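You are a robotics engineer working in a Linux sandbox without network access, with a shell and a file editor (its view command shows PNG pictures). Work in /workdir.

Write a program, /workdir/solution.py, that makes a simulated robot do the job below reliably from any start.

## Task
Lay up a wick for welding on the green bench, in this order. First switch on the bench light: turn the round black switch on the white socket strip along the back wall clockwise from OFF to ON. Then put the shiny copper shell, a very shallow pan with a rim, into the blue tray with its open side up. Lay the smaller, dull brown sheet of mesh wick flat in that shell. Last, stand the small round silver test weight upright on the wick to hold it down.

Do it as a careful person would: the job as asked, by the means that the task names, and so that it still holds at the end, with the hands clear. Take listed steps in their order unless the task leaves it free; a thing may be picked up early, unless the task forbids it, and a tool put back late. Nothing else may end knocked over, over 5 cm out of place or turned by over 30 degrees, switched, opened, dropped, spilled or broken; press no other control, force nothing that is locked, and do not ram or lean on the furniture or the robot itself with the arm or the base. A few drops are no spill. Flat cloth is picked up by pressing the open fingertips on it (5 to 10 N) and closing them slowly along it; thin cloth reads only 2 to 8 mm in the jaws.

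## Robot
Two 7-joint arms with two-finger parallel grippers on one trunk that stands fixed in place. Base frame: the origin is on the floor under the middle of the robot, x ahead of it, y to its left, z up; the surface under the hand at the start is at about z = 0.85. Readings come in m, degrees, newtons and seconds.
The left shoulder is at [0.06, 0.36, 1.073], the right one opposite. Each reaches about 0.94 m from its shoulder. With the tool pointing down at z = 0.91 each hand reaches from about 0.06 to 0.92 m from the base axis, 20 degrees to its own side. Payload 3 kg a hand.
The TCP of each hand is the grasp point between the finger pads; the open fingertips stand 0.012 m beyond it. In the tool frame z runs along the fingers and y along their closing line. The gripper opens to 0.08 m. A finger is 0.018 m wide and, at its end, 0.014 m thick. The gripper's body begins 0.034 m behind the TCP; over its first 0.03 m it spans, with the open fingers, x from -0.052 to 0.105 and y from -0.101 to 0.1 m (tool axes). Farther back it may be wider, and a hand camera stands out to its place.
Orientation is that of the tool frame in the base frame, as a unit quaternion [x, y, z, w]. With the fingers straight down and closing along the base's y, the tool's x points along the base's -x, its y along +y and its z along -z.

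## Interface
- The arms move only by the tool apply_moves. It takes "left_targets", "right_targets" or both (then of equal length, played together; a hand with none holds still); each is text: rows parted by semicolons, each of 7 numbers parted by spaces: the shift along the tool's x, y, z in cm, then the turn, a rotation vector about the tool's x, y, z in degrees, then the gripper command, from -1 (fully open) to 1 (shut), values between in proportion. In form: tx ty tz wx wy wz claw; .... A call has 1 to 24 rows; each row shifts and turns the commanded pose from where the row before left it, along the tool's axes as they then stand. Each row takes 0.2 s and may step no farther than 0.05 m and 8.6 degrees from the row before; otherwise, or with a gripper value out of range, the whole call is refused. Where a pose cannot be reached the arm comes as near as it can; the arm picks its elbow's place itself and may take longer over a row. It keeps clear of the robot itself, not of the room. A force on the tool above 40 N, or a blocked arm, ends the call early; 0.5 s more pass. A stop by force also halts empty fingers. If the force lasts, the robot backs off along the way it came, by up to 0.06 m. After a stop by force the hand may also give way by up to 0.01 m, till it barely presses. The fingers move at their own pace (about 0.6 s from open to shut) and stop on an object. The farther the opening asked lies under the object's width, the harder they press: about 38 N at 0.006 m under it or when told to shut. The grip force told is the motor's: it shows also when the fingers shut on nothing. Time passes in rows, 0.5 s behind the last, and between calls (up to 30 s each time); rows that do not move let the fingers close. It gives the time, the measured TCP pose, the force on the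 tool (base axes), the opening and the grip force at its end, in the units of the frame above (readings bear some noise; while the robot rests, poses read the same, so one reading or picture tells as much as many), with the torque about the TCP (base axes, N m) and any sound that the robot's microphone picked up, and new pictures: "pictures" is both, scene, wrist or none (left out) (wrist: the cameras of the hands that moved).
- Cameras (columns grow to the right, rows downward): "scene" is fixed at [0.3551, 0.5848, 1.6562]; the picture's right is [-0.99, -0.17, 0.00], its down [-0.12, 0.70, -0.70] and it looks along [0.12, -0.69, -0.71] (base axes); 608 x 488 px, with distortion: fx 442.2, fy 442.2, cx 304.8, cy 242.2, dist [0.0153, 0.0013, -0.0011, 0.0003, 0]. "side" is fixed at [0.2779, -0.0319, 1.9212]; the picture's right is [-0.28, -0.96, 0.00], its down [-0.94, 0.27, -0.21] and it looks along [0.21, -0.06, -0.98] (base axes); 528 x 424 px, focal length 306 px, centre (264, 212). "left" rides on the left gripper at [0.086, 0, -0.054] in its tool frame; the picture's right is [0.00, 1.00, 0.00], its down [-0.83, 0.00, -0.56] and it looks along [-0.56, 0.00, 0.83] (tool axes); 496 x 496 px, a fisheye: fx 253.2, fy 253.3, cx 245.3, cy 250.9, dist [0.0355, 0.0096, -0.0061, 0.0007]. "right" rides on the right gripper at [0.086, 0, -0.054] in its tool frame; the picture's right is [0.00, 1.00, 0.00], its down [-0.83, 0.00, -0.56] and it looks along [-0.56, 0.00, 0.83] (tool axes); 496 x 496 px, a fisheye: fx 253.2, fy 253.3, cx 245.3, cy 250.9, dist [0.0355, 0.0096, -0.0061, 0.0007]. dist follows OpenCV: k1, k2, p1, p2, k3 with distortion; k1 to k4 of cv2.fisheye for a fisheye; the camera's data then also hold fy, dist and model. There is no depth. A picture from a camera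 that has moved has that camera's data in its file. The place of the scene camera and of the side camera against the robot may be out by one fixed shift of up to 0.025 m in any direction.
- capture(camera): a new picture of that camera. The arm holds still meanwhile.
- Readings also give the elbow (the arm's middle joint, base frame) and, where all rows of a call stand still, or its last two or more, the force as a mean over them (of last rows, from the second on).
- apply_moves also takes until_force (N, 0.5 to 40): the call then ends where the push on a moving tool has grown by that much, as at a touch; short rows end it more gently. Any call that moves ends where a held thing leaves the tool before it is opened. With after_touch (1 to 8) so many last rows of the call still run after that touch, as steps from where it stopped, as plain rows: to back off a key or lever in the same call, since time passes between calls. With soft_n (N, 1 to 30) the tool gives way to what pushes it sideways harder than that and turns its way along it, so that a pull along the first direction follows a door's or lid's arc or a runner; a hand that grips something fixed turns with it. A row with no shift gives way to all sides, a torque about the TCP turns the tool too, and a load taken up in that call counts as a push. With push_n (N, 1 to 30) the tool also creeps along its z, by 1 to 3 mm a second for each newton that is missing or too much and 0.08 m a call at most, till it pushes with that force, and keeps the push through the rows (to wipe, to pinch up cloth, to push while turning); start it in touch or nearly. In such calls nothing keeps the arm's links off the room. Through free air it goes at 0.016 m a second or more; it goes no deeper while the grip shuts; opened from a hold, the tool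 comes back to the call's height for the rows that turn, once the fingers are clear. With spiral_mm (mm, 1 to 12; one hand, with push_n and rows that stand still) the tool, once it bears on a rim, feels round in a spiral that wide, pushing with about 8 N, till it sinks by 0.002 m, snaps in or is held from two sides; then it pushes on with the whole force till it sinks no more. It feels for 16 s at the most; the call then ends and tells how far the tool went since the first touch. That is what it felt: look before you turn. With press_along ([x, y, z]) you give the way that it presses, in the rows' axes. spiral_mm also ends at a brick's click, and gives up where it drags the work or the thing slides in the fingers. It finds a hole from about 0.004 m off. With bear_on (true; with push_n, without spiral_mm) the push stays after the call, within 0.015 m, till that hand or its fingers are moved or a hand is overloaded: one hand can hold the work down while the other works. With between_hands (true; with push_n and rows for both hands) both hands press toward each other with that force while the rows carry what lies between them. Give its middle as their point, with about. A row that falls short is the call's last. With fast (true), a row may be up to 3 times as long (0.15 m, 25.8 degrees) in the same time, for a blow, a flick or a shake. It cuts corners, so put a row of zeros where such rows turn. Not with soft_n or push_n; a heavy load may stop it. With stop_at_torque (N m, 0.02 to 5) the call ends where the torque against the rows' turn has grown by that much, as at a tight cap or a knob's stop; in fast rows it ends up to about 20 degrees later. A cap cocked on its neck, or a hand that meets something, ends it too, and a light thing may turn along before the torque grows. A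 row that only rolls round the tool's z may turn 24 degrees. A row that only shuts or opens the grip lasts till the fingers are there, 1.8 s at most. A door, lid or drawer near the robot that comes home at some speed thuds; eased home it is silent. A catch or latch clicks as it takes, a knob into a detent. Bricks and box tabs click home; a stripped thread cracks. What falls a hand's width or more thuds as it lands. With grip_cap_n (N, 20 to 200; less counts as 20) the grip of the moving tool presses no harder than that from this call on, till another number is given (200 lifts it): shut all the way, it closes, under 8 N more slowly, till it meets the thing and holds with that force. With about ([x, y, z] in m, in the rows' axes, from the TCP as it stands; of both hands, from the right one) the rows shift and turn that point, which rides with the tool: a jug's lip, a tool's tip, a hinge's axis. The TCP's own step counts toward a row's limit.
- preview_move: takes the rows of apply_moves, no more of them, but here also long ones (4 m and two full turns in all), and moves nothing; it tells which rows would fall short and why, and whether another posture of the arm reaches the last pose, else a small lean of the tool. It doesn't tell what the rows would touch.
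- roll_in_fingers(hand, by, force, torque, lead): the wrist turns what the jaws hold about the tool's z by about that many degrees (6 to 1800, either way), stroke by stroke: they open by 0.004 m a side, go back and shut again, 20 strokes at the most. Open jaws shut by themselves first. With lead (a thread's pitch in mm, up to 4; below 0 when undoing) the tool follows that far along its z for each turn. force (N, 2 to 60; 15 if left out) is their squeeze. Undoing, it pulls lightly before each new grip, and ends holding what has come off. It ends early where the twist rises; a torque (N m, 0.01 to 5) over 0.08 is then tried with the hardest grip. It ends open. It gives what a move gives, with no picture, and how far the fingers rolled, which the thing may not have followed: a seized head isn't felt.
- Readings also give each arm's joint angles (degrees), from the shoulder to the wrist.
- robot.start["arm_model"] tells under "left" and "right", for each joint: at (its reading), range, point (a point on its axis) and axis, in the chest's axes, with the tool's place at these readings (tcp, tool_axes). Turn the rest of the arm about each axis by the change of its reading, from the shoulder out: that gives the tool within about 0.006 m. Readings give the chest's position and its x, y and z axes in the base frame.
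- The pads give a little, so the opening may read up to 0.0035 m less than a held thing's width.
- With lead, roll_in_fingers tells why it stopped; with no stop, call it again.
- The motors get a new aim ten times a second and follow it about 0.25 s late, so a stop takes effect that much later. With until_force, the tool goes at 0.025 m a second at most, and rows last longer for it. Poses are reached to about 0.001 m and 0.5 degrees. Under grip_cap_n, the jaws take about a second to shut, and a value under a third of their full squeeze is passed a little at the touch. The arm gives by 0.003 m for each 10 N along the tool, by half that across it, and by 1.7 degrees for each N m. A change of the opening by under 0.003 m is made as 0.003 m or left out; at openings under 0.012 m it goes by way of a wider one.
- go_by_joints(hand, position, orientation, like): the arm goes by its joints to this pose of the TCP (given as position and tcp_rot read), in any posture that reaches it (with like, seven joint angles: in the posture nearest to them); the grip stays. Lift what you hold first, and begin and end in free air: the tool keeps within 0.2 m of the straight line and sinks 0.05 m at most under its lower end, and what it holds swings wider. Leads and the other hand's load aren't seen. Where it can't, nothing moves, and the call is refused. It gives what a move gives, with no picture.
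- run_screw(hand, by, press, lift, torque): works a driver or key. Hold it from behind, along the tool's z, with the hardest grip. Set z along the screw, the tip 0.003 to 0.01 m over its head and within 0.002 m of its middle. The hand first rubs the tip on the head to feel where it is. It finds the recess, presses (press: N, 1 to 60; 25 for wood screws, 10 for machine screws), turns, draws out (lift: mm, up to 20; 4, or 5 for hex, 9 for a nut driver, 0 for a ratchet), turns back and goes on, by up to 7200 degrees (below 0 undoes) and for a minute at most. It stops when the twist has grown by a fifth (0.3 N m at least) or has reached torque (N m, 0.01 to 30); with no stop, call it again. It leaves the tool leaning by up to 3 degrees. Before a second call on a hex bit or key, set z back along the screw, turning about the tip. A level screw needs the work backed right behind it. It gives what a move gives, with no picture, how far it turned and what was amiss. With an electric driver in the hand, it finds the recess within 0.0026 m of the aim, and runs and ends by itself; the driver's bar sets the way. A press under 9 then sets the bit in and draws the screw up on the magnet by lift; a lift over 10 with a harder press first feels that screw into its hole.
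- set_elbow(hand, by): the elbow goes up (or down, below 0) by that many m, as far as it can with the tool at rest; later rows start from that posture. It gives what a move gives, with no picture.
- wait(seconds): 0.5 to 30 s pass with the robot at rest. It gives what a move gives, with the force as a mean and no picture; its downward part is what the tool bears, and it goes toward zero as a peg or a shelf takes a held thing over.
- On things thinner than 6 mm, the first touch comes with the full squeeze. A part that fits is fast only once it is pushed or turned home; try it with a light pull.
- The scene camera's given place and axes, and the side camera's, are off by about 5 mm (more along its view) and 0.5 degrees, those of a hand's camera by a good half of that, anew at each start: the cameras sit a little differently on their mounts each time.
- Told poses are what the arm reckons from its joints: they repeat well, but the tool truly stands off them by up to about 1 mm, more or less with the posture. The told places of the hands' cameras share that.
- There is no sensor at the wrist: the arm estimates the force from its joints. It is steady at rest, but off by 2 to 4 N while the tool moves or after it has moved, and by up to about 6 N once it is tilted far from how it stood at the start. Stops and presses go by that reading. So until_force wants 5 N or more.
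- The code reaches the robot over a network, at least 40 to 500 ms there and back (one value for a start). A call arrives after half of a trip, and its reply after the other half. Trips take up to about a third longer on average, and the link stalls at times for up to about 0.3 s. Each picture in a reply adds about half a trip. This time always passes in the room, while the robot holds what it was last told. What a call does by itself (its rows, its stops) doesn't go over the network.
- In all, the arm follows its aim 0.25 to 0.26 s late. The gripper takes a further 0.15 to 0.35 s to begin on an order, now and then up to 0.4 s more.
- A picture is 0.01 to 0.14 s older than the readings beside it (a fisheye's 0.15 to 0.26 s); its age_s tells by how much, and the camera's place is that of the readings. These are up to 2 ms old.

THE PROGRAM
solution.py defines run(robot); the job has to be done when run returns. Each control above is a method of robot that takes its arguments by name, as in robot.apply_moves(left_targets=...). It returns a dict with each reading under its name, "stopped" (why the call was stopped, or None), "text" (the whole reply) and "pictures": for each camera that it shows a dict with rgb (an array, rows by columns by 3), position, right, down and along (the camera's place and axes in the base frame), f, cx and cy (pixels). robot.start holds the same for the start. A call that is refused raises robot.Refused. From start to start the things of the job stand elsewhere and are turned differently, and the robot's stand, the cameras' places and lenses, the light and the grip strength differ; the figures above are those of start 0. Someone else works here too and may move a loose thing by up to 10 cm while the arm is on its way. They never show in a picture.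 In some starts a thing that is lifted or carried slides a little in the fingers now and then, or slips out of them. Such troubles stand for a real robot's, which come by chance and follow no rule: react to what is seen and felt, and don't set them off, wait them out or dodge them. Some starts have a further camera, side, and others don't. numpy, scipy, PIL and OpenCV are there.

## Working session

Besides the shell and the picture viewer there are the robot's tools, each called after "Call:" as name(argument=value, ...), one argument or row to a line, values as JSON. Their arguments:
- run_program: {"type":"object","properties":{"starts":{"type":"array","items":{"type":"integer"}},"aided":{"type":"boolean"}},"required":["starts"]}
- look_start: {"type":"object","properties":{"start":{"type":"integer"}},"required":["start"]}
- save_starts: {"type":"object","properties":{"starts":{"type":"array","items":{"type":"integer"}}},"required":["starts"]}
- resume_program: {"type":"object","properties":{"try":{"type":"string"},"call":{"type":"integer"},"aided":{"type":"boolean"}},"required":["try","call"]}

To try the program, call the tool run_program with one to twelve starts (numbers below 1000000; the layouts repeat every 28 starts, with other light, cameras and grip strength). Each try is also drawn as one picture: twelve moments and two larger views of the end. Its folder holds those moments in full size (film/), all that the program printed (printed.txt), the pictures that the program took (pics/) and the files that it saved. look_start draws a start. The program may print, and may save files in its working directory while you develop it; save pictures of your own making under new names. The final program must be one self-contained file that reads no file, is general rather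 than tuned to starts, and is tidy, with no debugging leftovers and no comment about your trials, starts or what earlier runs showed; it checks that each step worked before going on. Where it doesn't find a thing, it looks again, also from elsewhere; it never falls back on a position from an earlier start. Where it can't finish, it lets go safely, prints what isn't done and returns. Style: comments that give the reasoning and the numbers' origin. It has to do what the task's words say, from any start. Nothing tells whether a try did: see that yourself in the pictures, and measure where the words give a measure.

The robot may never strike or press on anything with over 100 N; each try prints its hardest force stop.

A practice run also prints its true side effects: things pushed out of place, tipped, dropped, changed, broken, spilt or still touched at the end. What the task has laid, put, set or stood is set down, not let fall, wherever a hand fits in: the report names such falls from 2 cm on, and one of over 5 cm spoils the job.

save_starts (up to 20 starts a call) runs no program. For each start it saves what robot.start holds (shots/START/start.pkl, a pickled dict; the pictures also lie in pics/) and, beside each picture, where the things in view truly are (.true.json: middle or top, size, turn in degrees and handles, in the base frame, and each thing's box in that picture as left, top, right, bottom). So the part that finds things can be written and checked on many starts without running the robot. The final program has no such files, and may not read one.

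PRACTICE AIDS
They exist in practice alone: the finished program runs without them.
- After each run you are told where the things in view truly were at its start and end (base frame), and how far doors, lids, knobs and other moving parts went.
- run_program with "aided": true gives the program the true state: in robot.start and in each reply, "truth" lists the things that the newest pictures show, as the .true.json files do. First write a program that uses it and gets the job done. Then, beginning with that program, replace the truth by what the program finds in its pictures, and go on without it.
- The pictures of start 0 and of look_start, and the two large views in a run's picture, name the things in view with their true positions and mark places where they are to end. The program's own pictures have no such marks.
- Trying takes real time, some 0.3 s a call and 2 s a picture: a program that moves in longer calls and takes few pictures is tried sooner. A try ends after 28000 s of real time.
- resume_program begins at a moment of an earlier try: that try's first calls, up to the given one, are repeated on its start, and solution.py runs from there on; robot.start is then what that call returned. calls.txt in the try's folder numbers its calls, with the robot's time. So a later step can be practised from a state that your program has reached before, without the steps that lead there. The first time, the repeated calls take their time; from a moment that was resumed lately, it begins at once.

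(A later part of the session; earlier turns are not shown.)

```bash
cd /workdir && cat src/h_job.py
```

```text
# ---------------------------------------------------------------------------------------------- the job

JAWS = {"shell": OPEN, "wick": 0.070, "weight": 0.056}  # the opening that each thing is approached with
SLIDING_JAWS = 0.016  # tips this far apart both fit on the wick, and can still turn it
SQUEEZE = {"shell": 20, "wick": 20, "weight": 40}  # N; the thin parts get the lightest grip there is
GRIP_HEIGHT = {"shell": TIP, "wick": TIP, "weight": 0.020}  # the TCP above the thing's underside
KINDS = {kind.name: kind for kind in (TRAY, SHELL, WICK, WEIGHT)}
LOOKING = BENCH + 0.085  # the TCP's height for a close look, with the fingertips well above the weight
ATTEMPTS = 45  # three moves do the job; the rest is for things that slip or are moved


class Job:
    """Stacks the things. A `load` is a held thing, with its place and heading in the axes of the level hand."""

    def __init__(self, arms, bench):
        self.arms, self.bench = arms, bench
        self.arm = arms[0]  # the one at work
        self.aside = bench.things["weight"].place  # where the weight can wait if it is in the way
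        self.failed = []  # arm and heading of tries that went wrong, so that another is chosen next

    # -- getting there

    def strain(self, arm, pose):
        return arm.strain(pose, pose[3]) + sum(arm is other and abs(wrap(pose[3] - yaw)) < 30 for other, yaw in self.failed)

    def rise(self):
        for arm in self.arms:
            if arm.position[2] < 1.09:
                arm.glide([*arm.position[:2], 1.10])

    def travel(self, arm, pose, width):
        """Brings the empty hand to a pose: straight if that is near and clear, else from above."""
        self.arm, pose = arm, np.append(pose[:3], arm.unwind(pose[3], pose))
        way = np.linspace(arm.pose, pose, 12)
        if (arm.position[2] > 1.05 or np.linalg.norm(arm.position - pose[:3]) > 0.2 or not all(map(arm.can_take, way))
                or self.bench.room(way, hand_points(OPEN)).min() < 0.005):
            self.rise()
            self.arms[arm is self.arms[0]].park()
            self.failed.append((arm, pose[3]))
            arm.hover(pose, pose[3])
            self.failed.pop()
        arm.opening = width
        arm.go(pose)

    def stand_back(self, pose, points, *apart):
        """The pose up to 6 cm behind this one from which the camera looks straight down past the fingers."""
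        for back in (0.06, 0.045, 0.03, 0.015, 0):
            behind = pose - np.append(back * stance(pose[3])[:, 0], 0)
            room = self.bench.room(np.linspace(pose, behind, 4), points, *apart).min()
            if room > 0.008 and self.arm.strain(behind, pose[3]) < np.inf:
                break
        return behind

    def look_at(self, place, height):
        """A view from right above a place, with as little moving as may be."""
        points, ways = hand_points(OPEN), []
        for arm, turned, back in itertools.product(self.arms, range(-180, 180, 15), (0.06, 0.03, 0)):
            yaw = arm.yaw + turned
            pose = np.array([*(place - back * stance(yaw)[:, 0])[:2], height, yaw])
            if self.bench.room(pose, points)[0] > 0.008:
                price = 0.3 * self.strain(arm, pose) + (arm is not self.arm) + abs(turned) / 180 - 10 * back
                ways.append((price, arm, pose))
        price, arm, pose = min(ways, key=lambda way: way[0], default=(np.inf,) * 3)
        if price == np.inf:
            raise Trouble("there is no room for a close look")
        self.travel(arm, pose, OPEN)
        return arm.bench_view()

    # -- taking

    def goals(self, kind):
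        """Places and headings for a thing, each with a price."""
        tray, shell = self.bench.things["tray"], self.bench.things["shell"]
        if kind is SHELL:  # square to the tray, near its middle
            return [(tray.place + tray.axes @ [x, y, TRAY_FLOOR - BENCH], tray.yaw + yaw, 0.05 * np.hypot(x, y))
                    for x in (0, -0.02, 0.02, -0.04, 0.04) for y in (0, -0.012, 0.012) for yaw in range(0, 360, 90)]
        if kind is WICK:
            return [(shell.place + shell.height * UP, shell.yaw + yaw, 0) for yaw in (0, 180)]
        place = shell.place + (shell.height + WICK.height) * UP if self.next_step() is WEIGHT else self.aside
        return [(place, shell.yaw + yaw, 0) for yaw in range(0, 360, 15)]

    def best_grip(self, thing):
        """The best way to grip a thing, as the room round the gripper, the arm and the pose."""
        if thing.name == "weight":
            yaws, shifts = range(0, 360, 15), [0]
        else:  # across the short side; off the middle if something is in the way
            yaws, shifts = (thing.yaw, thing.yaw + 180), (0, -0.01, 0.01, -0.02, 0.02)
        goals = [(place, yaw) for place, yaw, price in self.goals(KINDS[thing.name]) if price == 0]
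        points, ways = hand_points(JAWS[thing.name]), []
        for yaw, shift in itertools.product(yaws, shifts):
            pose = np.append(thing.place + shift * thing.axes[:, 0] + GRIP_HEIGHT[thing.name] * UP, yaw)
            room = min(self.bench.room(pose, points, thing.name)[0], ROOMY)
            for arm in self.arms:
                strain = self.strain(arm, pose) + min(
                    arm.strain(*goal) + abs(arm.unwind(goal[1], goal[0]) - arm.unwind(yaw, pose)) / 300 for goal in goals)
                ways.append((0.002 * strain + 0.15 * abs(shift) - room, room, arm, pose))
        price, *way = min(ways, key=lambda way: way[0])
        return way if price < np.inf else (-np.inf, None, None)

    def approach(self, kind):
        """Brings the open jaws round a thing. They come down in stages, and it is measured anew at each."""
        bench, thing = self.bench, self.bench.things[kind.name]
        room, arm, pose = self.best_grip(thing)
        if room < 0:
            raise Trouble(f"there is no room to get at the {kind.name}")
        self.travel(arm, raised(pose, 0.10), JAWS[kind.name])
        for height, allowance in ((0.04, 0.015), (0.008, 0.005), (0, 0.005)):
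            if kind is WEIGHT and height == 0.008:  # from lower down its top is seen edge-on
                continue
            view = arm.bench_view()
            for other in (TRAY, WEIGHT):
                if height == 0.04 and other is not kind and view.shows(bench.things[other.name]):
                    bench.update(view, other)
            seen = bench.update(view, kind)
            before, thing = thing, bench.things[kind.name]
            turned = wrap(thing.yaw - before.yaw, 180)
            pose = np.append(thing.place + turn("z", turned) @ (pose[:3] - before.place), pose[3] + turned)
            if (not seen or np.linalg.norm(thing.place - before.place) > allowance or abs(turned) > 6
                    or bench.room(pose, hand_points(JAWS[kind.name]), kind.name)[0] < 0):
                raise Trouble(f"the {kind.name} isn't where it was seen")
            arm.go(raised(pose, arm.position[2] - pose[2]))
            if height == 0.04:
                arm.go(raised(pose, height))
            elif height or kind is WEIGHT:
                arm.go(raised(pose, height), step=0.01, until_force=8)
        if kind is not WEIGHT:  # thin things are gripped with the tips on the ground
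            if abs(arm.touch_down(pose)) > 0.0025:
                self.failed.append((arm, arm.yaw))
                raise Trouble(f"the fingertips didn't reach the ground beside the {kind.name}")
            if not bench.update(arm.bench_view(), kind) or np.linalg.norm(bench.things[kind.name].place - thing.place) > 0.003:
                raise Trouble(f"the {kind.name} isn't between the fingers")
            arm.level_tips()

    def grip(self, kind):
        arm = self.arm
        arm.shut(kind.width, SQUEEZE[kind.name])
        arm.holding = kind
        if not arm.holds():
            arm.opening, arm.holding = arm.width, None  # the tips may stand on it, so they are lifted before they part
            arm.glide(arm.position + 0.006 * UP)
            arm.open(JAWS[kind.name])
            raise Trouble(f"the jaws didn't close on the {kind.name}")

    # -- sliding

    def slide(self, thing, place, yaw):
        """Slides a plate to a place and heading, under both fingertips."""
        bench, kind, points, ways = self.bench, KINDS[thing.name], hand_points(SLIDING_JAWS), []
        turned = wrap(yaw - thing.yaw, 180)
        for heading, x, y in itertools.product(range(0, 360, 15), (0, -0.01, 0.01, -0.02, 0.02), (0, -0.015, 0.015)):
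            touch = thing.axes @ [x, y, thing.height + TIP]
            start = np.append(thing.place + touch, heading)
            end = np.append(np.append(place[:2], thing.place[2]) + turn("z", turned) @ touch, heading + turned)
            if thing.outside(start[:3] + np.outer([-0.015, 0.015], stance(heading)[:, 1])).max() < -0.009:
                room = min(bench.room(np.linspace(start, end, 5), points, "shell", "wick").min(), ROOMY)
                for arm in self.arms:
                    if arm.can_take([*end[:3], arm.unwind(heading, start) + turned]):
                        strain = self.strain(arm, start) + (arm is not self.arm) + abs(wrap(heading - arm.yaw)) / 180
                        ways.append((0.2 * np.hypot(x, y) + 0.002 * strain - room, room, arm, start, end))
        price, room, arm, start, end = min(ways, key=lambda way: way[0], default=(np.inf, 0, None, None, None))
        if price == np.inf or room < 0.002:
            raise Trouble(f"there is no room to slide the {kind.name}")
        self.travel(arm, raised(start, LOOKING - start[2]), SLIDING_JAWS)
        arm.go(raised(start, 0.035), until_force=8)
        arm.touch_down(start)
        view = arm.bench_view()
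        between = arm.position + plan_grid((-0.008, -0.004), (0.008, 0.004), 0.002, TIP) @ arm.axes.T
        if np.nanmean(view.sample(view.maps["copper"], between)) < 0.3:  # the bare tips would stick or take the tray along
            raise Trouble(f"the {kind.name} isn't under the fingertips")
        arm.follow([(arm.pose + (end - start), 0.004)], push_n=4)
        bench.note(replace(thing, place=place, yaw=thing.yaw + turned))

    def clear_spot(self, thing):
        """The nearest place on the mat to which a plate can be slid, so that the gripper has room round it."""
        others = self.bench.welder + [other for name, other in self.bench.things.items() if name != thing.name]
        gaps = [min(other.outside(thing.outline()).min(), 0.002) for other in others]
        spots = []
        for length, heading in itertools.product((0.03, 0.05, 0.07, 0.09, 0.12), range(0, 360, 15)):
            way = [replace(thing, place=thing.place + turn("z", heading)[:, 0] * far) for far in np.arange(length, 0, -0.01)]
            rim = np.vstack([step.outline() for step in way])
            if (self.bench.on_mat(way[0].outline()).all() and all(other.outside(way[0].outline()).min() > 0.008 for other in others)
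                    and all(other.outside(rim).min() > gap - 0.001 for other, gap in zip(others, gaps))):
                spots.append((min(self.best_grip(way[0])[0], ROOMY) - 0.05 * length, way[0].place))
        if not spots:
            raise Trouble(f"there is no room to get at the {thing.name}")
        return max(spots, key=lambda spot: spot[0])[1]

    # -- carrying and setting down

    def in_room(self, load):
        """A load as it stands in the room."""
        return replace(load, place=self.arm.position + turn("z", self.arm.yaw) @ load.place, yaw=self.arm.yaw + load.yaw)

    def view_past(self, load):
        """A view of what lies under the load."""
        view = self.arm.bench_view()
        if not self.arm.holds():
            raise Trouble(f"the {load.name} slipped out of the fingers")
        view.hide(self.in_room(load))
        return view

    def setting_pose(self, load):
        """The pose in which the load stands where it belongs."""
        arm, ways = self.arm, []
        points = np.vstack([hand_points(JAWS[load.name]), load.outline() @ stance(0)])
        for place, heading, price in self.goals(KINDS[load.name]):
            yaw = heading - load.yaw
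            position = place - turn("z", yaw) @ load.place
            pose = np.append(position, arm.unwind(yaw, position))
            room = self.bench.room(pose, points, "shell", "wick", load.name)[0]
            # The hand comes to this place twice more, so it is worth some way to keep far from the welder.
            welder = min(min(part.outside(position) for part in self.bench.welder[:2]), 0.15)
            price += 0.002 * arm.strain(position, yaw) + 0.00003 * abs(pose[3] - arm.yaw) - 0.1 * welder
            if room > 0.002 and price < np.inf:
                ways.append((price - min(room, ROOMY) - 0.004 * self.is_over(pose), pose))
        if not ways:
            raise Trouble(f"there is no room to set the {load.name} down")
        return min(ways, key=lambda way: way[0])[1]

    def is_over(self, pose):
        return np.linalg.norm(pose[:2] - self.arm.position[:2]) < 0.008 and abs(pose[3] - self.arm.yaw) < 5

    def way_over(self, load, pose):
        """The legs that lift the load and carry it, level and round whatever is in the way, to over a pose."""
        start = self.arm.at_height(CARRY - load.place[2])
        points = np.vstack([hand_points(load.width), load.outline() @ stance(0)])
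        corners = self.bench.route(self.arm, start, raised(pose, start[2] - pose[2]), points, load)
        return [(start, 0.015), *((corner, 0.04) for corner in corners)]

    def carry(self, legs):
        stopped = self.arm.follow(legs)
        if stopped:
            raise Trouble(f"the {self.arm.side} hand was stopped on its way: {stopped}")

    def aim(self, load):
        """Measures what the load goes on, and follows it if it has been moved. Gives the setting pose."""
        arm, bench = self.arm, self.bench
        below = TRAY if load.name == "shell" else SHELL
        for _ in range(3):
            if self.next_step().name == load.name and not bench.confirm(self.view_past(load), below):
                points = np.vstack([hand_points(load.width), load.outline() @ stance(0)])
                arm.go(self.stand_back(arm.pose, points, load.name))
                view = self.view_past(load)
                bench.update(view, TRAY)
                if not bench.update(view, below):
                    raise Trouble(f"the {below.name} isn't where it was seen")
            pose = self.setting_pose(load)
            if self.is_over(pose):
                return pose
            self.carry(self.way_over(load, pose))
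        raise Trouble(f"the {load.name} couldn't be brought over its place")

    def move(self, kind):
        """Takes a thing to its place. If that goes wrong while it is held, it is put back where it lay."""
        self.approach(kind)
        arm, source = self.arm, self.arm.pose
        along = ((self.bench.things[kind.name].place - arm.position) @ turn("z", arm.yaw))[0]
        load = replace(kind, place=np.array([along * (kind is not WEIGHT), 0, -GRIP_HEIGHT[kind.name]]))
        self.failed.append((arm, arm.yaw))
        legs = self.way_over(load, self.setting_pose(load))
        self.failed.pop()
        self.grip(kind)
        try:
            self.carry(legs)
            arm.touch_down(self.aim(load))
        except Trouble:
            if arm.holds():
                self.failed.append((arm, source[3]))
                self.carry(self.way_over(load, source))
                arm.touch_down(source)
            raise
        finally:
            self.bench.note(self.in_room(load))
            arm.open(load.width + 0.010)

    # -- checking and deciding

    def review(self, kind):
        """Lifts the hand off a thing, and sees where that has got to and whether the stack has been disturbed."""
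        bench, arm = self.bench, self.arm
        if arm.position[2] < LOOKING - 0.005:
            arm.glide(arm.position + 0.02 * UP, step=0.005)
            arm.glide([*arm.position[:2], max(LOOKING, arm.position[2])])
        place = bench.things[kind.name].place
        for middle, height in ((place, LOOKING), (place, LOOKING + 0.085), (bench.things["shell"].place, LOOKING)):
            try:
                view = self.look_at(middle, height)
            except Trouble as trouble:
                print(f"Looking for the {kind.name}:", trouble)
                continue
            for lower in (TRAY, SHELL):
                if lower is not kind and not bench.confirm(view, lower) and view.shows(bench.things[lower.name]):
                    bench.update(view, lower)
            if bench.spot(view, kind):
                return
        self.rise()
        bench.survey(self.arms, [TRAY, kind])

    def next_step(self):
        """The first thing that the pictures don't show in its place."""
        return next((kind for kind in (SHELL, WICK, WEIGHT) if not self.bench.in_place(kind)), None)

    def next_action(self, kind):
        """What brings a step nearer: a thing to be moved, with the place and heading if it is to be slid."""
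        bench = self.bench
        tray, shell, wick, weight = (bench.things[name] for name in KINDS)
        if kind is WEIGHT or tray.outside(weight.place) < 0:
            return WEIGHT, None
        thing = bench.things[kind.name]
        stuck = bench.leans(thing) or self.best_grip(thing)[0] < 0.003
        if kind is WICK and shell.outside(wick.outline()).min() < -0.004:
            return WICK, (shell.place, shell.yaw)
        if kind is WICK and stuck and tray.outside(wick.place) < -TRAY_WALL / 2:  # each gets one half of the tray
            half = 0.052 * tray.axes[:, 0] * np.sign((wick.place - shell.place) @ tray.axes[:, 0])
            if np.linalg.norm((shell.place - tray.place + half)[:2]) > 0.01:
                return SHELL, (tray.place - half, tray.yaw)
            return WICK, (tray.place + half, tray.yaw)
        over_shell = np.append(shell.place + (shell.height + TIP) * UP, shell.yaw)
        cramped = bench.room([over_shell, over_shell + [0, 0, 0, 180]], hand_points(JAWS["wick"]), "shell", "wick").max() < 0.004
        if tray.outside(shell.place) < -TRAY_WALL / 2 and (kind is SHELL or cramped):
            return SHELL, (tray.place, shell.yaw + wrap(tray.yaw - shell.yaw, 90))
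        return kind, (self.clear_spot(thing), thing.yaw) if stuck else None

    def lay_up(self):
        """Works at the first step that isn't done, and looks at the outcome, until all are."""
        for _ in range(ATTEMPTS):
            step = kind = self.next_step()
            if step is None:
                return
            try:
                kind, goal = self.next_action(step)
                if goal:
                    self.slide(self.bench.things[kind.name], *goal)
                else:
                    self.move(kind)
                self.failed = []
            except (Trouble, self.arm.robot.Refused) as trouble:
                print(f"With the {kind.name}:", trouble)
            self.review(kind)
            if kind is not step:
                self.review(step)
        raise Trouble(f"the {step.name} could not be placed")


def run(robot):
    arms = [Arm(robot, "left"), Arm(robot, "right")]
    try:
        bench = Bench(switch_on(arms))
        bench.survey(arms, KINDS.values())
        job = Job(arms, bench)
        job.lay_up()
        job.rise()
    except Trouble as trouble:
        print("Not done:", trouble)
```

```bash
cd /workdir && cat src/b_view.py src/c_knob.py src/f_switch.py; echo ------; cat src/z_dbg.py dev/wrap.py dev/x_drop.py dev/x_tip.py dev/off.py dev/t49.py
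```

```text
# ---------------------------------------------------------------------------------------------- pictures

# Outline of one black finger pad with the jaws fully open, in pixels from the picture's centre, for a camera
# that sits exactly as drawn. The other pad is its mirror image. The pads' middles are 0.09 m apart.
PAD_OUTLINE = np.array([(116.4, 66.9), (95.8, 69.1), (93.4, 73.6), (94.0, 77.4), (90.0, 82.1), (88.8, 87.6),
                        (89.2, 95.4), (90.6, 100.1), (94.6, 104.1), (93.1, 109.4), (97.1, 121.0), (114.5, 119.5),
                        (129.5, 95.2), (119.4, 70.4)])
PAD_MIDDLE = np.array([107.0, 94.0])
PAD_SPAN = 0.09
GRIPPER_BODY = np.s_[455:480, 200:300]  # plain grey, at the bottom of every wrist picture


class View:
    """One picture of a wrist camera, with its fisheye model."""

    def __init__(self, picture, mount_error=(0, 0, 0)):
        self.rgb = picture["rgb"].astype(np.float32)
        self.axes = np.array([picture["right"], picture["down"], picture["along"]], float).T
        self.origin = picture["position"] + self.axes @ mount_error
        self.focal = np.array([picture["f"], picture["fy"]])
        self.centre = np.array([picture["cx"], picture["cy"]])
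        self.lens = [*picture["dist"][::-1], 1.0]

    def project(self, points):
        local = (points - self.origin) @ self.axes
        off_axis = np.linalg.norm(local[..., :2], axis=-1) + 1e-12
        angle = np.arctan2(off_axis, local[..., 2])
        scale = angle * np.polyval(self.lens, angle ** 2) / off_axis
        return local[..., :2] * scale[..., None] * self.focal + self.centre

    def ray(self, pixel):
        flat = (pixel - self.centre) / self.focal
        angle = bent = np.linalg.norm(flat) + 1e-12
        for _ in range(6):
            angle = bent / np.polyval(self.lens, angle ** 2)
        return self.axes @ np.append(flat / bent * np.sin(angle), np.cos(angle))

    def sample(self, image, points):
        """The values of an image of this view at a grid of points in the room."""
        pixels = self.project(points).astype(np.float32)
        return cv2.remap(image, pixels, None, cv2.INTER_LINEAR, borderValue=np.nan)

    def tints(self):
        """Red and blue against green, as logarithms: shade leaves them alone, a colour cast only shifts them."""
        level = np.log(cv2.GaussianBlur(self.rgb, (0, 0), 0.6) + 8)
        return level[..., [0, 2]] - level[..., [1]]

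    def lightness(self):
        """From 0 for the black pads to 1 for anything half as bright as the gripper's body."""
        grey = self.rgb.mean(axis=2)
        return np.clip((grey / np.median(grey[GRIPPER_BODY]) - 0.2) / 0.3, 0, 1).astype(np.float32)

    def find_mount_error(self, lightness):
        """How far the camera sits off its told place, in its own axes, judged by where the open pads appear."""
        zoom, half, search = 4, 34, 24  # the search covers 10 mm, about four times the usual error
        pad = np.zeros((2 * half * zoom + 1,) * 2, np.uint8)
        cv2.fillPoly(pad, [np.round((PAD_OUTLINE - PAD_MIDDLE + half) * zoom).astype(np.int32)], 1)
        inner = pad - cv2.erode(pad, disc(4 * zoom))
        outer = cv2.dilate(pad, disc(4 * zoom)) - pad
        template = (outer / outer.sum() - inner / inner.sum()).astype(np.float32)
        span = np.arange(-(half + search) * zoom, (half + search) * zoom + 1) / zoom
        size = 1.0  # of the pads in this picture, known after the first round
        for _ in range(2):
            told, seen = [], []
            for mirror in ([-1, 1], [1, 1]):
                grid = self.centre + mirror * (PAD_MIDDLE + size * np.stack(np.meshgrid(span, span), axis=-1))
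                patch = cv2.remap(lightness, grid.astype(np.float32), None, cv2.INTER_LINEAR)
                best = cv2.minMaxLoc(cv2.matchTemplate(patch, template, cv2.TM_CCORR))[3]
                for rays, offset in ((told, 0), (seen, size * (np.array(best) / zoom - search))):
                    ray = self.ray(self.centre + mirror * (PAD_MIDDLE + offset)) @ self.axes
                    rays.append(ray / ray[2])
            told, seen = ((a + b) / 2 * PAD_SPAN / (b[0] - a[0]) for a, b in (told, seen))
            size = np.linalg.norm(told) / np.linalg.norm(seen)
        return told - seen


def crossing(lines):
    """The point nearest to all lines (origin, direction), and how far the farthest of them passes from it."""
    across = [np.eye(3) - np.outer(direction, direction) for _, direction in lines]
    point = np.linalg.lstsq(sum(across), sum(a @ origin for a, (origin, _) in zip(across, lines)), rcond=None)[0]
    return point, max(np.linalg.norm(a @ (point - origin)) for a, (origin, _) in zip(across, lines))


# ---------------------------------------------------------------------------------------------- the switch, seen

KNOB_RADIUS = 0.0175
KNOB_FRONT = 0.026  # the bar of the knob stands this far proud of the socket strip
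KNOB_BODY = 0.010  # and its round body, whose outline is seen, this far on average


def knob_candidates(view):
    """Lines of sight to round black spots on a bright ground, each with its angular radius and roundness."""
    grey = cv2.GaussianBlur(view.rgb.mean(axis=2), (0, 0), 0.7)
    ground = cv2.morphologyEx(grey, cv2.MORPH_CLOSE, disc(17))
    dark = (grey < 0.45 * ground) & (ground > 0.4 * np.percentile(grey, 98))
    found = []
    for outline in cv2.findContours(dark.astype(np.uint8), cv2.RETR_EXTERNAL, cv2.CHAIN_APPROX_NONE)[0]:
        middle, radius = cv2.minEnclosingCircle(outline)
        roundness = cv2.contourArea(cv2.convexHull(outline)) / (np.pi * radius ** 2 + 1e-9)
        if radius > 4 and roundness > 0.55:  # the black plug on the strip hangs together with its cord
            found.append(((view.origin, view.ray(np.array(middle))), radius / view.focal[0], roundness))
    return found


def find_knobs(views):
    """Places on the back wall where two views agree on a spot of the knob's size, the roundest first."""
    found = []
    for first, second in itertools.combinations([knob_candidates(view) for view in views], 2):
        for pair in itertools.product(first, second):
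            point, miss = crossing([line for line, _, _ in pair])
            radii = [angle * np.linalg.norm(point - line[0]) for line, angle, _ in pair]
            on_wall = 0.75 < point[0] < 1.15 and abs(point[1]) < 0.45 and 0.1 < point[2] - BENCH < 0.35
            if on_wall and miss < 0.006 and all(0.75 < radius / KNOB_RADIUS < 1.4 for radius in radii):
                found.append((sum(roundness for _, _, roundness in pair), point + [KNOB_BODY, 0, 0]))
    return [point for _, point in sorted(found, key=lambda item: -item[0])]


def read_knob(view, foot):
    """Reads a close view of the knob whose foot on the strip is about at `foot`.

    Gives the lines of sight to the middle of its body and to its white pointer, and the pointer's slant:
    about -45 at OFF (up and left), +45 at ON.
    """
    step, half = 0.0004, 110
    span = np.arange(-half, half + 1) * step
    right, down = np.meshgrid(span, span)
    wall = foot + np.stack([np.full_like(right, -KNOB_BODY), -right, -down], axis=-1)
    grey = view.sample(view.rgb, wall).mean(axis=2)
    dark = cv2.morphologyEx((grey < 0.45 * np.percentile(grey, 80)).astype(np.uint8), cv2.MORPH_OPEN, disc(5))
    outlines = cv2.findContours(dark, cv2.RETR_EXTERNAL, cv2.CHAIN_APPROX_NONE)[0]
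    shape = np.zeros_like(dark)
    if outlines:  # the pointer cuts a notch into the outline, which the hull closes
        cv2.fillConvexPoly(shape, cv2.convexHull(max(outlines, key=cv2.contourArea)), 1)
    body = cv2.morphologyEx(shape, cv2.MORPH_OPEN, disc(0.85 * KNOB_RADIUS / step))
    if not 0.7 < body.sum() * step ** 2 / (np.pi * KNOB_RADIUS ** 2) < 1.5:
        raise Trouble("no round knob in the close view")
    marks = cv2.morphologyEx(grey, cv2.MORPH_TOPHAT, disc(8)) * shape
    labels, count = ndimage.label(marks > 0.5 * marks.max())
    best = None
    for label in range(1, count + 1):
        mark = marks * (labels == label)
        spread = np.cov([right.ravel(), -down.ravel()], aweights=mark.ravel(), bias=True)
        variances, directions = np.linalg.eigh(spread)
        width, length = np.sqrt(12 * np.abs(variances))
        if 0.008 < length < 0.017 and 0.0015 < width < 0.005 and (best is None or mark.sum() > best[0].sum()):
            best = mark, wrap(np.degrees(np.arctan2(*directions[:, 1])), 180)
    if best is None:
        raise Trouble("no pointer on the knob")
    sights = [np.average(wall.reshape(-1, 3), axis=0, weights=w.ravel()) - view.origin for w in (body, best[0])]
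    return [(view.origin, sight / np.linalg.norm(sight)) for sight in sights], best[1]


# ---------------------------------------------------------------------------------------------- the switch, turned

# How each hand comes at the knob: pitch, yaw, roll, and a posture in which the wrist passes 2 cm or more
# from the welder's box. The left wrist can only make the quarter turn with its camera on top.
KNOB_STANCES = {"left": (12, -10, 180, [38, 72, -52, 48, -35, -10, -93]),
                "right": (20, -6, 0, [50, 82, -75, 50, 50, 15, 25])}
CAMERA_IN_TOOL = np.array([0.086, 0.0, -0.054])


def inspect_knob(arm, foot, offset):
    """Reads the knob with the camera at `offset` from its foot, looking from under the fingers."""
    *_, roll, like = KNOB_STANCES[arm.side]
    axes = stance(-6, 25)
    arm.jump(foot + offset - axes @ CAMERA_IN_TOOL, axes, [*like[:6], like[6] + roll])
    return read_knob(arm.view(), foot)


def measure_knob(arm, foot):
    """The knob's foot on the strip and its pointer's slant, from three close views."""
    pointers = []
    for offset in ([-0.26, 0, 0.07], [-0.19, 0.06, 0.02], [-0.17, 0, 0]):
        ((origin, sight), pointer), slant = inspect_knob(arm, foot, offset)
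        pointers.append(pointer)
        if len(pointers) == 3:  # the pointer gives the depth, the view along the axis gives the middle
            point, miss = crossing(pointers)
            if miss > 0.002:
                raise Trouble("the views of the pointer don't agree")
            foot = point + [KNOB_FRONT, 0, 0]
        foot = origin + sight * (foot[0] - KNOB_BODY - origin[0]) / sight[0] + [KNOB_BODY, 0, 0]
    return foot, slant


def turn_knob(arm, foot, slant):
    """Grips the knob's bar, 9 mm thick, and turns it from `slant` clockwise to its stop at ON."""
    pitch, yaw, roll, like = KNOB_STANCES[arm.side]
    forward = stance(yaw, pitch)[:, 2]
    grip = foot + [0.008 - KNOB_FRONT, 0, 0] - TIP * forward  # fingertips 8 mm down the bar, 6 short of the body

    def stand_off(back, up, twist):
        arm.jump(grip - back * forward + up * UP, stance(yaw, pitch, roll + twist),
                 [*like[:6], like[6] + arm.sign * twist])

    arm.open(0.026)
    stand_off(0.06, 0.04, slant)
    stand_off(0.02, 0, slant)
    arm.glide(grip, stance(yaw, pitch, roll + slant), step=0.002, until_force=8)
    try:
        if (grip - arm.position) @ forward > 0.006:
            raise Trouble("the fingers didn't get over the knob's bar")
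        arm.shut(0.009, 20)
        if not 0.005 < arm.width < 0.014:
            raise Trouble("the jaws didn't close on the knob's bar")
        sweep = 49 - slant  # 4 degrees past ON make up for the give of pads and wrist
        arm.play([[0, 0, 0, 0, 0, sweep / 24]] * 24, stop_at_torque=0.9)
    finally:
        arm.open(0.026)
        arm.glide(arm.position - 0.015 * forward + 0.003 * UP, step=0.005)
        arm.glide(arm.position - 0.02 * forward + 0.04 * UP, step=0.01)
        stand_off(0.07, 0.06, 0)


def switch_on(arms):
    """Finds the light switch and turns it on. Gives its foot on the strip."""
    views = []
    for x, y, z in ((0.55, 0.17, 1.25), (0.60, 0.24, 1.20), (0.48, 0.14, 1.30)):
        for arm in arms:
            arm.jump([x, -arm.sign * y, z], stance(arm.sign * 12, 50), [20, -10, 10, 120, 0, 35, 20])
            views.append(arm.view())
        for foot in find_knobs(views)[:2]:
            # The left arm keeps farther from the welder, so it does the work wherever it reaches.
            arm, other = arms if np.linalg.norm(foot - arms[0].shoulder) < 0.968 else arms[::-1]
            other.park()
            try:
                for _ in range(3):
                    foot, slant = measure_knob(arm, foot)
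                    if slant < 35:
                        turn_knob(arm, foot, slant)
                        _, slant = inspect_knob(arm, foot, [-0.17, 0, 0])
                    if slant > 35:
                        return foot
            except Trouble as trouble:
                print("At the switch:", trouble)
            finally:
                arm.open()
                arm.jump([0.55, -arm.sign * 0.2, 1.25], stance(0, 70), [20, -10, 10, 120, 0, 55, 20])
    raise Trouble("the light switch could not be turned on")


------

_NM={'shell':'clean shell','wick':'mesh wick','tray':'wick tray','weight':'test weight'}
def _err(t):
    tt=T(_NM[t.name])
    return '' if not tt else f"err {((t.place[:2]-tt['centre'][:2])*1000).round(1)} z{(t.place[2]-tt['foot_top_z'][0])*1000:.1f} y{wrap(t.yaw-tt['yaw'],180):.1f} tilt{tt['tilt']}" if 'foot_top_z' in tt else '?'
_find=Bench.find
def _f(self,view,kind,near=None,foot=BENCH):
    t,s=_find(self,view,kind,near,foot); _say(f'      find {kind.name} {s:.2f}',*((t.place,round(t.yaw,1),_err(t)) if t else ())); return t,s
Bench.find=_f
_fit=fit_outline
def fit_outline(view,thing,slack):
    t,s=_fit(view,thing,slack); _say(f'        fit {t.name} {s}',_err(t)); return t,s
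def _log(cls,name,fmt):
    f=getattr(cls,name)
    def g(self,*a):
        r=f(self,*a); _say('    ',name,fmt(self,a,r)); return r
    setattr(cls,name,g)
_log(Bench,'update_on_shell',lambda s,a,r:f"{r} "+(f"{((s.things['wick'].place-s.things['shell'].place)@s.things['shell'].axes*1000).round(1)} {_err(s.things['wick'])}" if r else ''))
_log(Bench,'update_leaning',lambda s,a,r:f"{r} "+(_err(s.things[a[1].name]) if r else ''))
_log(Job,'next_action',lambda s,a,r:f"##### step {a[0].name}: {r[0].name} {r[1]}")
_log(Job,'aim',lambda s,a,r:f"{(a[0].place*1000).round(1)}")
_ja=Job.lay_up
def _lay(self):
    try: _ja(self)
    finally:
        s,w,g,t=(T(_NM[n]) for n in('shell','wick','weight','tray'))
        a=turn('z',s['yaw'])
        _print('END wick',((np.array(w['centre'])-s['centre'])@a*1000).round(1),'yaw',round(wrap(w['yaw']-s['yaw'],180)),'tilt',w['tilt'],'| weight',((np.array(g['centre'])-w['centre'])@a*1000).round(1),'tilt',g['tilt'],'| shell',((np.array(s['centre'])-t['centre'])@turn('z',t['yaw'])*1000).round(),s['tilt'])
Job.lay_up=_lay

# ------------------------------------------------------------------ dev wrapper
import pickle as _pk, time as _time
np.set_printoptions(precision=4,suppress=True,linewidth=200)
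_TR={}; _LOG=[]; _VERB=True
_OUT=None
def _say(*a):
    global _OUT
    _OUT=_OUT or open('trace.txt','w'); _print(*a,file=_OUT,flush=True)
import builtins; _print=builtins.print
def print(*a):
    if a[0] not in ('slid','touch'): _print(*a)
    _say('>>',*a)
def T(name): return _TR.get(name,{})
class _Proxy:
    def __init__(s,r):
        s._r=r; s.Refused=r.Refused; s.start=s._note('start',{},r.start)
    def _note(s,n,kw,rep):
        for t in rep.get('truth',[]) or []:
            if 'centre' in t: _TR[t['name']]=t
        d={k:v for k,v in rep.items() if k not in('pictures','arm_model')}; d['pics']=list(rep.get('pictures') or {}); d['call']=n; d['kw']=kw; d['known']=dict(_TR); _LOG.append(d)
        if _VERB and n not in('capture','start','preview_move'):
            h=kw.get('hand') or ('left' if 'left_targets' in kw else 'right')
            extra=[l[:90] for l in rep['text'].split('\n') if l and not l.startswith(('stops so far','pictures','left_','right_','chest','clock','left joints','right joints'))]
            _say(f"  [{len(_LOG)-1}] {rep['clock']:.0f} {n[:5]} {h[0]} {np.array(rep[h+'_position'])} F{np.round(rep[h+'_ft_force']).astype(int)} w{rep[h+'_gripper_width']:.4f} q{np.round(rep[h+'_joint angles']).astype(int)}",*extra)
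        return {k:v for k,v in rep.items() if k!='truth'}
    def __getattr__(s,n):
        f=getattr(s._r,n)
        return lambda **kw: s._note(n,kw,f(**kw))
_run=run
def run(robot):
    try: _run(_Proxy(robot))
    finally: _pk.dump(_LOG,open('log.pkl','wb'))
# practice only: let the load go near the tray's wall
_DROPS=dict(shell=2,wick=3,weight=0)
_carry=Job.carry; _rng=None
def _c(self,legs):
    global _rng
    arm=self.arm; k=arm.holding
    _rng=_rng or np.random.default_rng(int(abs(arm.position[0])*1e6))
    if k is None or _DROPS[k.name]<=0 or len(legs)<3 or self.next_step() is not k: return _carry(self,legs)
    tray=self.bench.things['tray']
    d=_rng.uniform(-0.055,0.03) if k is not WEIGHT else _rng.uniform(-0.025,0.015)
    if tray.outside(arm.position)<d: return _carry(self,legs)
    _DROPS[k.name]-=1
    out=[legs[0]]; done=False
    for (a,_),(b,st) in zip(legs,legs[1:]):
        for p in np.linspace(a,b,60):
            if tray.outside(p[:3])<d: done=True; break
        out.append((p,st))
        if done: break
    _carry(self,out)
    arm.open(k.width+0.01); arm.holding=k; arm.play([[0]*6]*2)
    t=T(_NM[k.name]); _print('DROP',k.name,round(d*1000),'->',((np.array(t['centre'])-tray.place)@tray.axes*1000).round(),'tilt',t['tilt'],'call',len(_LOG))
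    raise Trouble('dropped')
Job.carry=_c

def _tt(kind):
    t=T(_NM[kind.name]); return replace(kind,place=np.array([*t['centre'][:2],BENCH]),yaw=t['yaw']*(kind is not WEIGHT))
def run(robot):
    global _VERB
    _VERB=False
    arms=[Arm(robot,'left'),Arm(robot,'right')]
    bench=Bench(np.array(T('wick bench light switch')['centre'])+[0.011,0,0]); bench.survey(arms,KINDS.values()); job=Job(arms,bench)
    job.next_step=lambda:WEIGHT
    rng=np.random.default_rng(int(abs(arms[0].position[0]+bench.things['tray'].place[0])*1e6))
    tray=bench.things['tray']; home=bench.things['weight'].place
    job.goals=lambda kind:[(tray.place+0.004*UP,y,0) for y in range(0,360,15)]
    for n in range(9):
        bench.note(_tt(WEIGHT))
        room,arm,pose=job.best_grip(bench.things['weight'])
        if room<0.002: _say('no room'); break
        job.travel(arm,raised(pose,0.06),0.056); arm.go(pose); job.grip(WEIGHT)
        arm.go(raised(arm.pose,CARRY-(pose[2]-0.02)))
        d=tray.place-home; d[2]=0; d/=np.linalg.norm(d)
        wall=next(home+d*f for f in np.arange(0,0.6,0.001) if tray.outside(home+d*f)<-0.003)
        aimat=wall+d*(-0.06 if n<3 else rng.uniform(-0.02,0.02)); aimat[2]=arm.position[2]
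        lead=0.075
        arm.go(np.append(aimat-d*(lead+0.04),arm.yaw))
        rows=straight(arm.position,arm.axes,arm.position+d*0.1599,arm.axes,0.04)
        lines=[" ".join(f"{v:.4f}" for v in (*np.multiply(r[:3],100),0,0,0,0.6 if i<1 else -0.1)) for i,r in enumerate(rows)]
        arm.holding=None; arm.opening=0.044
        arm.read(robot.apply_moves(**{arm.side+'_targets':'; '.join(lines)}))
        arm.glide(arm.position+0.05*UP); robot.wait(seconds=3); arm.picture()
        t=T('test weight'); c=np.array(t['centre'])
        _print(n,'aim %.0f'%((aimat-wall)@d*1000),'ends %.0f %.0f'%((c-wall)@d*1000,np.cross(d,c-wall)[2]*1000),'z',c[2],'tilt',t['tilt'],'yaw',t['yaw'])
        if t['tilt']>10 or c[2]>0.89: break
    else: return
    for h in (LOOKING,LOOKING+0.04,LOOKING+0.085):
        job.look_at(c,h)
        job.failed.append((job.arm,job.arm.yaw)); job.failed.append((job.arm,job.arm.yaw)); job.failed.append((job.arm,job.arm.yaw));job.failed.append((job.arm,job.arm.yaw))
    job.arm.go(np.array([*c[:2],0.97,job.arm.yaw])); job.arm.picture()
    job.rise(); 
    for a in sorted(arms, key=lambda arm: -arm.sign * arm.position[1]): a.hover([0.38,-a.sign*0.2],0); a.picture()
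    _print('finally',T('test weight'))
import sys; sys.path.insert(0,'/workdir/dev')
import numpy as np, cv2
import prog as P
P._say=lambda *a:None
from log import pics
from mont import mont
np.set_printoptions(precision=4,suppress=True,linewidth=200)
NM={'shell':'clean shell','wick':'mesh wick','tray':'wick tray','weight':'test weight'}
class FA(P.Arm):
    def __init__(s,side):
        s.side=side; s.mount_error=np.zeros(3); s.pad_pictures=[]; s.tints=None
def views(run,only=None):
    A={s:FA(s) for s in('left','right')}
    for side,e,p in pics(run):
        a=A[side]; a.read(e)
        for k in('position','right','down','along'): p[k]=np.array(p[k])
        a.calibrate(p)
        if e['i']>0 and a.axes[2,2]<-0.3 and (a.tints is not None or a.axes[2,2]<-0.99):
            if a.tints is None or only is None or e['i'] in only:
                v=P.BenchView(p,a); v.file=p['file']
                if only is None or e['i'] in only: yield e,a,v
def true(e,name):
    t=e['known'].get(NM[name])
    k={'shell':P.SHELL,'wick':P.WICK,'tray':P.TRAY,'weight':P.WEIGHT}[name]
    return P.replace(k,place=np.array([*t['centre'][:2],t['foot_top_z'][0]]),yaw=t['yaw'])
def draw(v,things,zoom=3,box=None,img=None):
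    im=cv2.resize(np.uint8(v.rgb if img is None else img),None,fx=zoom,fy=zoom,interpolation=cv2.INTER_CUBIC)
    for t,c in things:
        for h in(0,t.height):
            for q in v.project(t.outline()+h*P.UP): cv2.circle(im,tuple(np.round((q+.5)*zoom-.5).astype(int)),1,c,-1)
    if box: im=im[box[1]*zoom:box[3]*zoom,box[0]*zoom:box[2]*zoom]
    return im
from off import *
import glob
ims=[]
for run in sorted(glob.glob('../runs/'+sys.argv[1])):
  k=0
  for e,a,v in views(run):
    t=e['known'].get('test weight')
    if not t or t['tilt']<45: continue
    c=np.array(t['centre']); g=P.plan_grid(c[:2]-0.04,c[:2]+0.04,0.0003,c[2])
    im=np.uint8(np.nan_to_num(v.sample(v.rgb,g)))[:267,:267].copy(); cv2.putText(im,f"{run[-7:]} {e['i']} z{a.position[2]:.2f} y{t['yaw']}",(3,14),0,0.5,(255,255,0),1); ims.append(im); k+=1
  while k%7: ims.append(np.zeros((267,267,3),np.uint8)); k+=1
mont(ims,7,'m.png',1)
```

```bash
cd /workdir && cp dev/prog.py solution.py && cp -r src src_v3 && grep -h -c "weight slipped" runs/*/printed.txt | sort | uniq -c; grep -l "weight slipped" runs/*/printed.txt | tr '\n' ' '
```

```text
     71 0
      1 1
runs/015_start11/printed.txt 
```

Call:
run_program(
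  starts=[1023,1024],
)

```text
start 1023: the program ran to its end; ended at 249 s after 144 calls; force stops 0; side effects: none; picture: runs/023_start1023/film.png
truly, at the start (base frame, m): wick bench light switch middle [0.929, -0.02, 1.05], turned to 0.0 degrees (shut 0.0, open 90.0); clean shell middle [0.277, -0.155, 0.852], turned 100.0 degrees; wick tray top [0.487, 0.16, 0.854], turned 167.0 degrees; mesh wick middle [0.329, -0.054, 0.851], turned 44.0 degrees; test weight middle [0.323, 0.024, 0.872], turned 168.0 degrees; spot welder ram middle [0.635, -0.45, 1.049], slid to -0.0 (shut 0.0, open 0.04); spot welder power switch middle [0.548, -0.22, 0.91], turned to 0.0 degrees (shut 0.0, open 90.0); spot welder lever middle [0.674, -0.501, 1.172], turned to -0.0 degrees (shut 0.0, open 75.0); wick tray middle [0.487, 0.16, 0.864], turned 167.0 degrees; mesh roll middle [0.76, 0.016, 1.6], turned -90.0 degrees
truly, at the end (base frame, m): wick bench light switch middle [0.929, -0.02, 1.05], turned to 89.3 degrees (shut 0.0, open 90.0); clean shell middle [0.487, 0.161, 0.856], turned 77.0 degrees; wick tray top [0.487, 0.162, 0.854], turned 167.0 degrees; mesh wick middle [0.486, 0.162, 0.858], turned 77.0 degrees; test weight middle [0.486, 0.161, 0.881], turned 170.0 degrees; wick tray middle [0.487, 0.162, 0.864], turned 167.0 degrees; spot welder lever middle [0.674, -0.501, 1.172], turned to -0.0 degrees (shut 0.0, open 75.0); spot welder ram middle [0.635, -0.45, 1.049], slid to -0.0 (shut 0.0, open 0.04); spot welder power switch middle [0.548, -0.22, 0.91], turned to 0.0 degrees (shut 0.0, open 90.0); hand brush middle [0.29, -0.811, 0.889], turned 90.0 degrees; powder spoon middle [0.39, -0.73, 0.857], turned -10.0 degrees
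truly, parts that move: wick bench light switch turns from 0 (shut) to 90 (open) degrees: 0 at the start, 0 to 90 on the way, 89.3 at the end; spot welder ram slides from 0 (shut) to 40 (open) mm: -0 at the start, -0 to -0 on the way, -0 at the end; spot welder power switch turns from 0 (shut) to 90 (open) degrees: 0 at the start, 0 to 0 on the way, 0 at the end; spot welder lever turns from 0 (shut) to 75 (open) degrees: -0 at the start, -0 to -0 on the way, -0 at the end
With the shell: the shell slipped out of the fingers
With the shell: the shell slipped out of the fingers

start 1024: the program ran to its end; ended at 188 s after 100 calls; force stops 0; side effects: none; picture: runs/023_start1024/film.png
truly, at the start (base frame, m): wick bench light switch middle [0.929, -0.02, 1.05], turned to 0.0 degrees (shut 0.0, open 90.0); clean shell middle [0.434, -0.219, 0.852], turned -64.0 degrees; wick tray top [0.44, 0.011, 0.854], turned 108.0 degrees; mesh wick middle [0.271, 0.063, 0.851], turned 60.0 degrees; test weight middle [0.321, 0.2, 0.872], turned 84.0 degrees; spot welder power switch middle [0.548, -0.22, 0.91], turned to 0.0 degrees (shut 0.0, open 90.0); spot welder ram middle [0.635, -0.45, 1.049], slid to -0.0 (shut 0.0, open 0.04); spot welder lever middle [0.673, -0.501, 1.172], turned to -0.0 degrees (shut 0.0, open 75.0); wick tray middle [0.44, 0.011, 0.864], turned 108.0 degrees
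truly, at the end (base frame, m): wick bench light switch middle [0.929, -0.02, 1.05], turned to 90.0 degrees (shut 0.0, open 90.0); clean shell middle [0.44, 0.011, 0.856], turned -72.0 degrees; wick tray top [0.44, 0.011, 0.854], turned 108.0 degrees; mesh wick middle [0.44, 0.011, 0.858], turned 108.0 degrees; test weight middle [0.44, 0.011, 0.881], turned 86.0 degrees; wick tray middle [0.44, 0.011, 0.864], turned 108.0 degrees; spot welder power switch middle [0.548, -0.22, 0.91], turned to 0.0 degrees (shut 0.0, open 90.0); contact thermometer middle [0.375, 0.764, 0.862], turned 70.0 degrees
truly, parts that move: wick bench light switch turns from 0 (shut) to 90 (open) degrees: 0 at the start, 0 to 90 on the way, 90 at the end; spot welder power switch turns from 0 (shut) to 90 (open) degrees: 0 at the start, 0 to 0 on the way, 0 at the end; spot welder ram slides from 0 (shut) to 40 (open) mm: -0 at the start, -0 to -0 on the way, -0 at the end; spot welder lever turns from 0 (shut) to 75 (open) degrees: -0 at the start, -0 to -0 on the way, -0 at the end; wick bench shells drawer slides from 0 (shut) to 384 (open) mm: 0 at the start, 0 to 0 on the way, 0 at the end
With the shell: the shell isn't where it was seen
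```

```bash
cd /workdir/dev && ls | tr '\n' ' '; echo; cat kin.py 2>/dev/null | head -70; cat log.py | head -30
```

```text
__pycache__ build.sh coll.py coll2.py ds.pkl ds.py e1.py e2.py e3.py e4.py e5.py e6.py geo.py grips.py held.py held2.py lib0.py log.py m.png m1.png m_left.png m_right.png m_scene.png m_side.png mkds.py mont.py moved.py mp.py off.py prog.py summ.py t1.py t10.py t11.py t12.py t13.py t14.py t15.py t16.py t17.py t18.py t19.py t2.py t20.py t21.py t22.py t23.py t23b.py t24.py t25.py t26.py t27.py t28.py t29.py t3.py t30.py t31.py t32.py t4.py t40.py t41.py t42.py t43.py t44.py t45.py t46.py t47.py t48.py t49.py t5.py t6.py t7.py t8.py t9.py tr.sh why.sh wrap.py x_drop.py x_grip.py x_grip2.py x_grip3.py x_grip4.py x_slide.py x_tip.py 
import pickle,glob,json,cv2,numpy as np,os
def pics(run):
    """yields (entry, side, picture dict) for the wrist pictures that the program took"""
    L=pickle.load(open(run+'/log.pkl','rb')); out=[]
    last={}
    for e in L:
        for k,v in last.items(): e.setdefault(k,v)
        last={k:v for k,v in e.items() if k.startswith(('left_','right_'))}
    for side in ('left','right'):
        fs=sorted(glob.glob(f'{run}/pics/*_{side}.png')); es=[(i,e) for i,e in enumerate(L) if side in e['pics']]
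        if len(fs)!=len(es): es=es[len(es)-len(fs):]
        for f,(i,e) in zip(fs,es):
            p=json.load(open(f[:-4]+'.json')); p['rgb']=cv2.imread(f)[:,:,::-1].copy(); p['file']=f; e['i']=i; out.append((i,side,e,p))
    return [o[1:] for o in sorted(out,key=lambda o:o[:2])]
```

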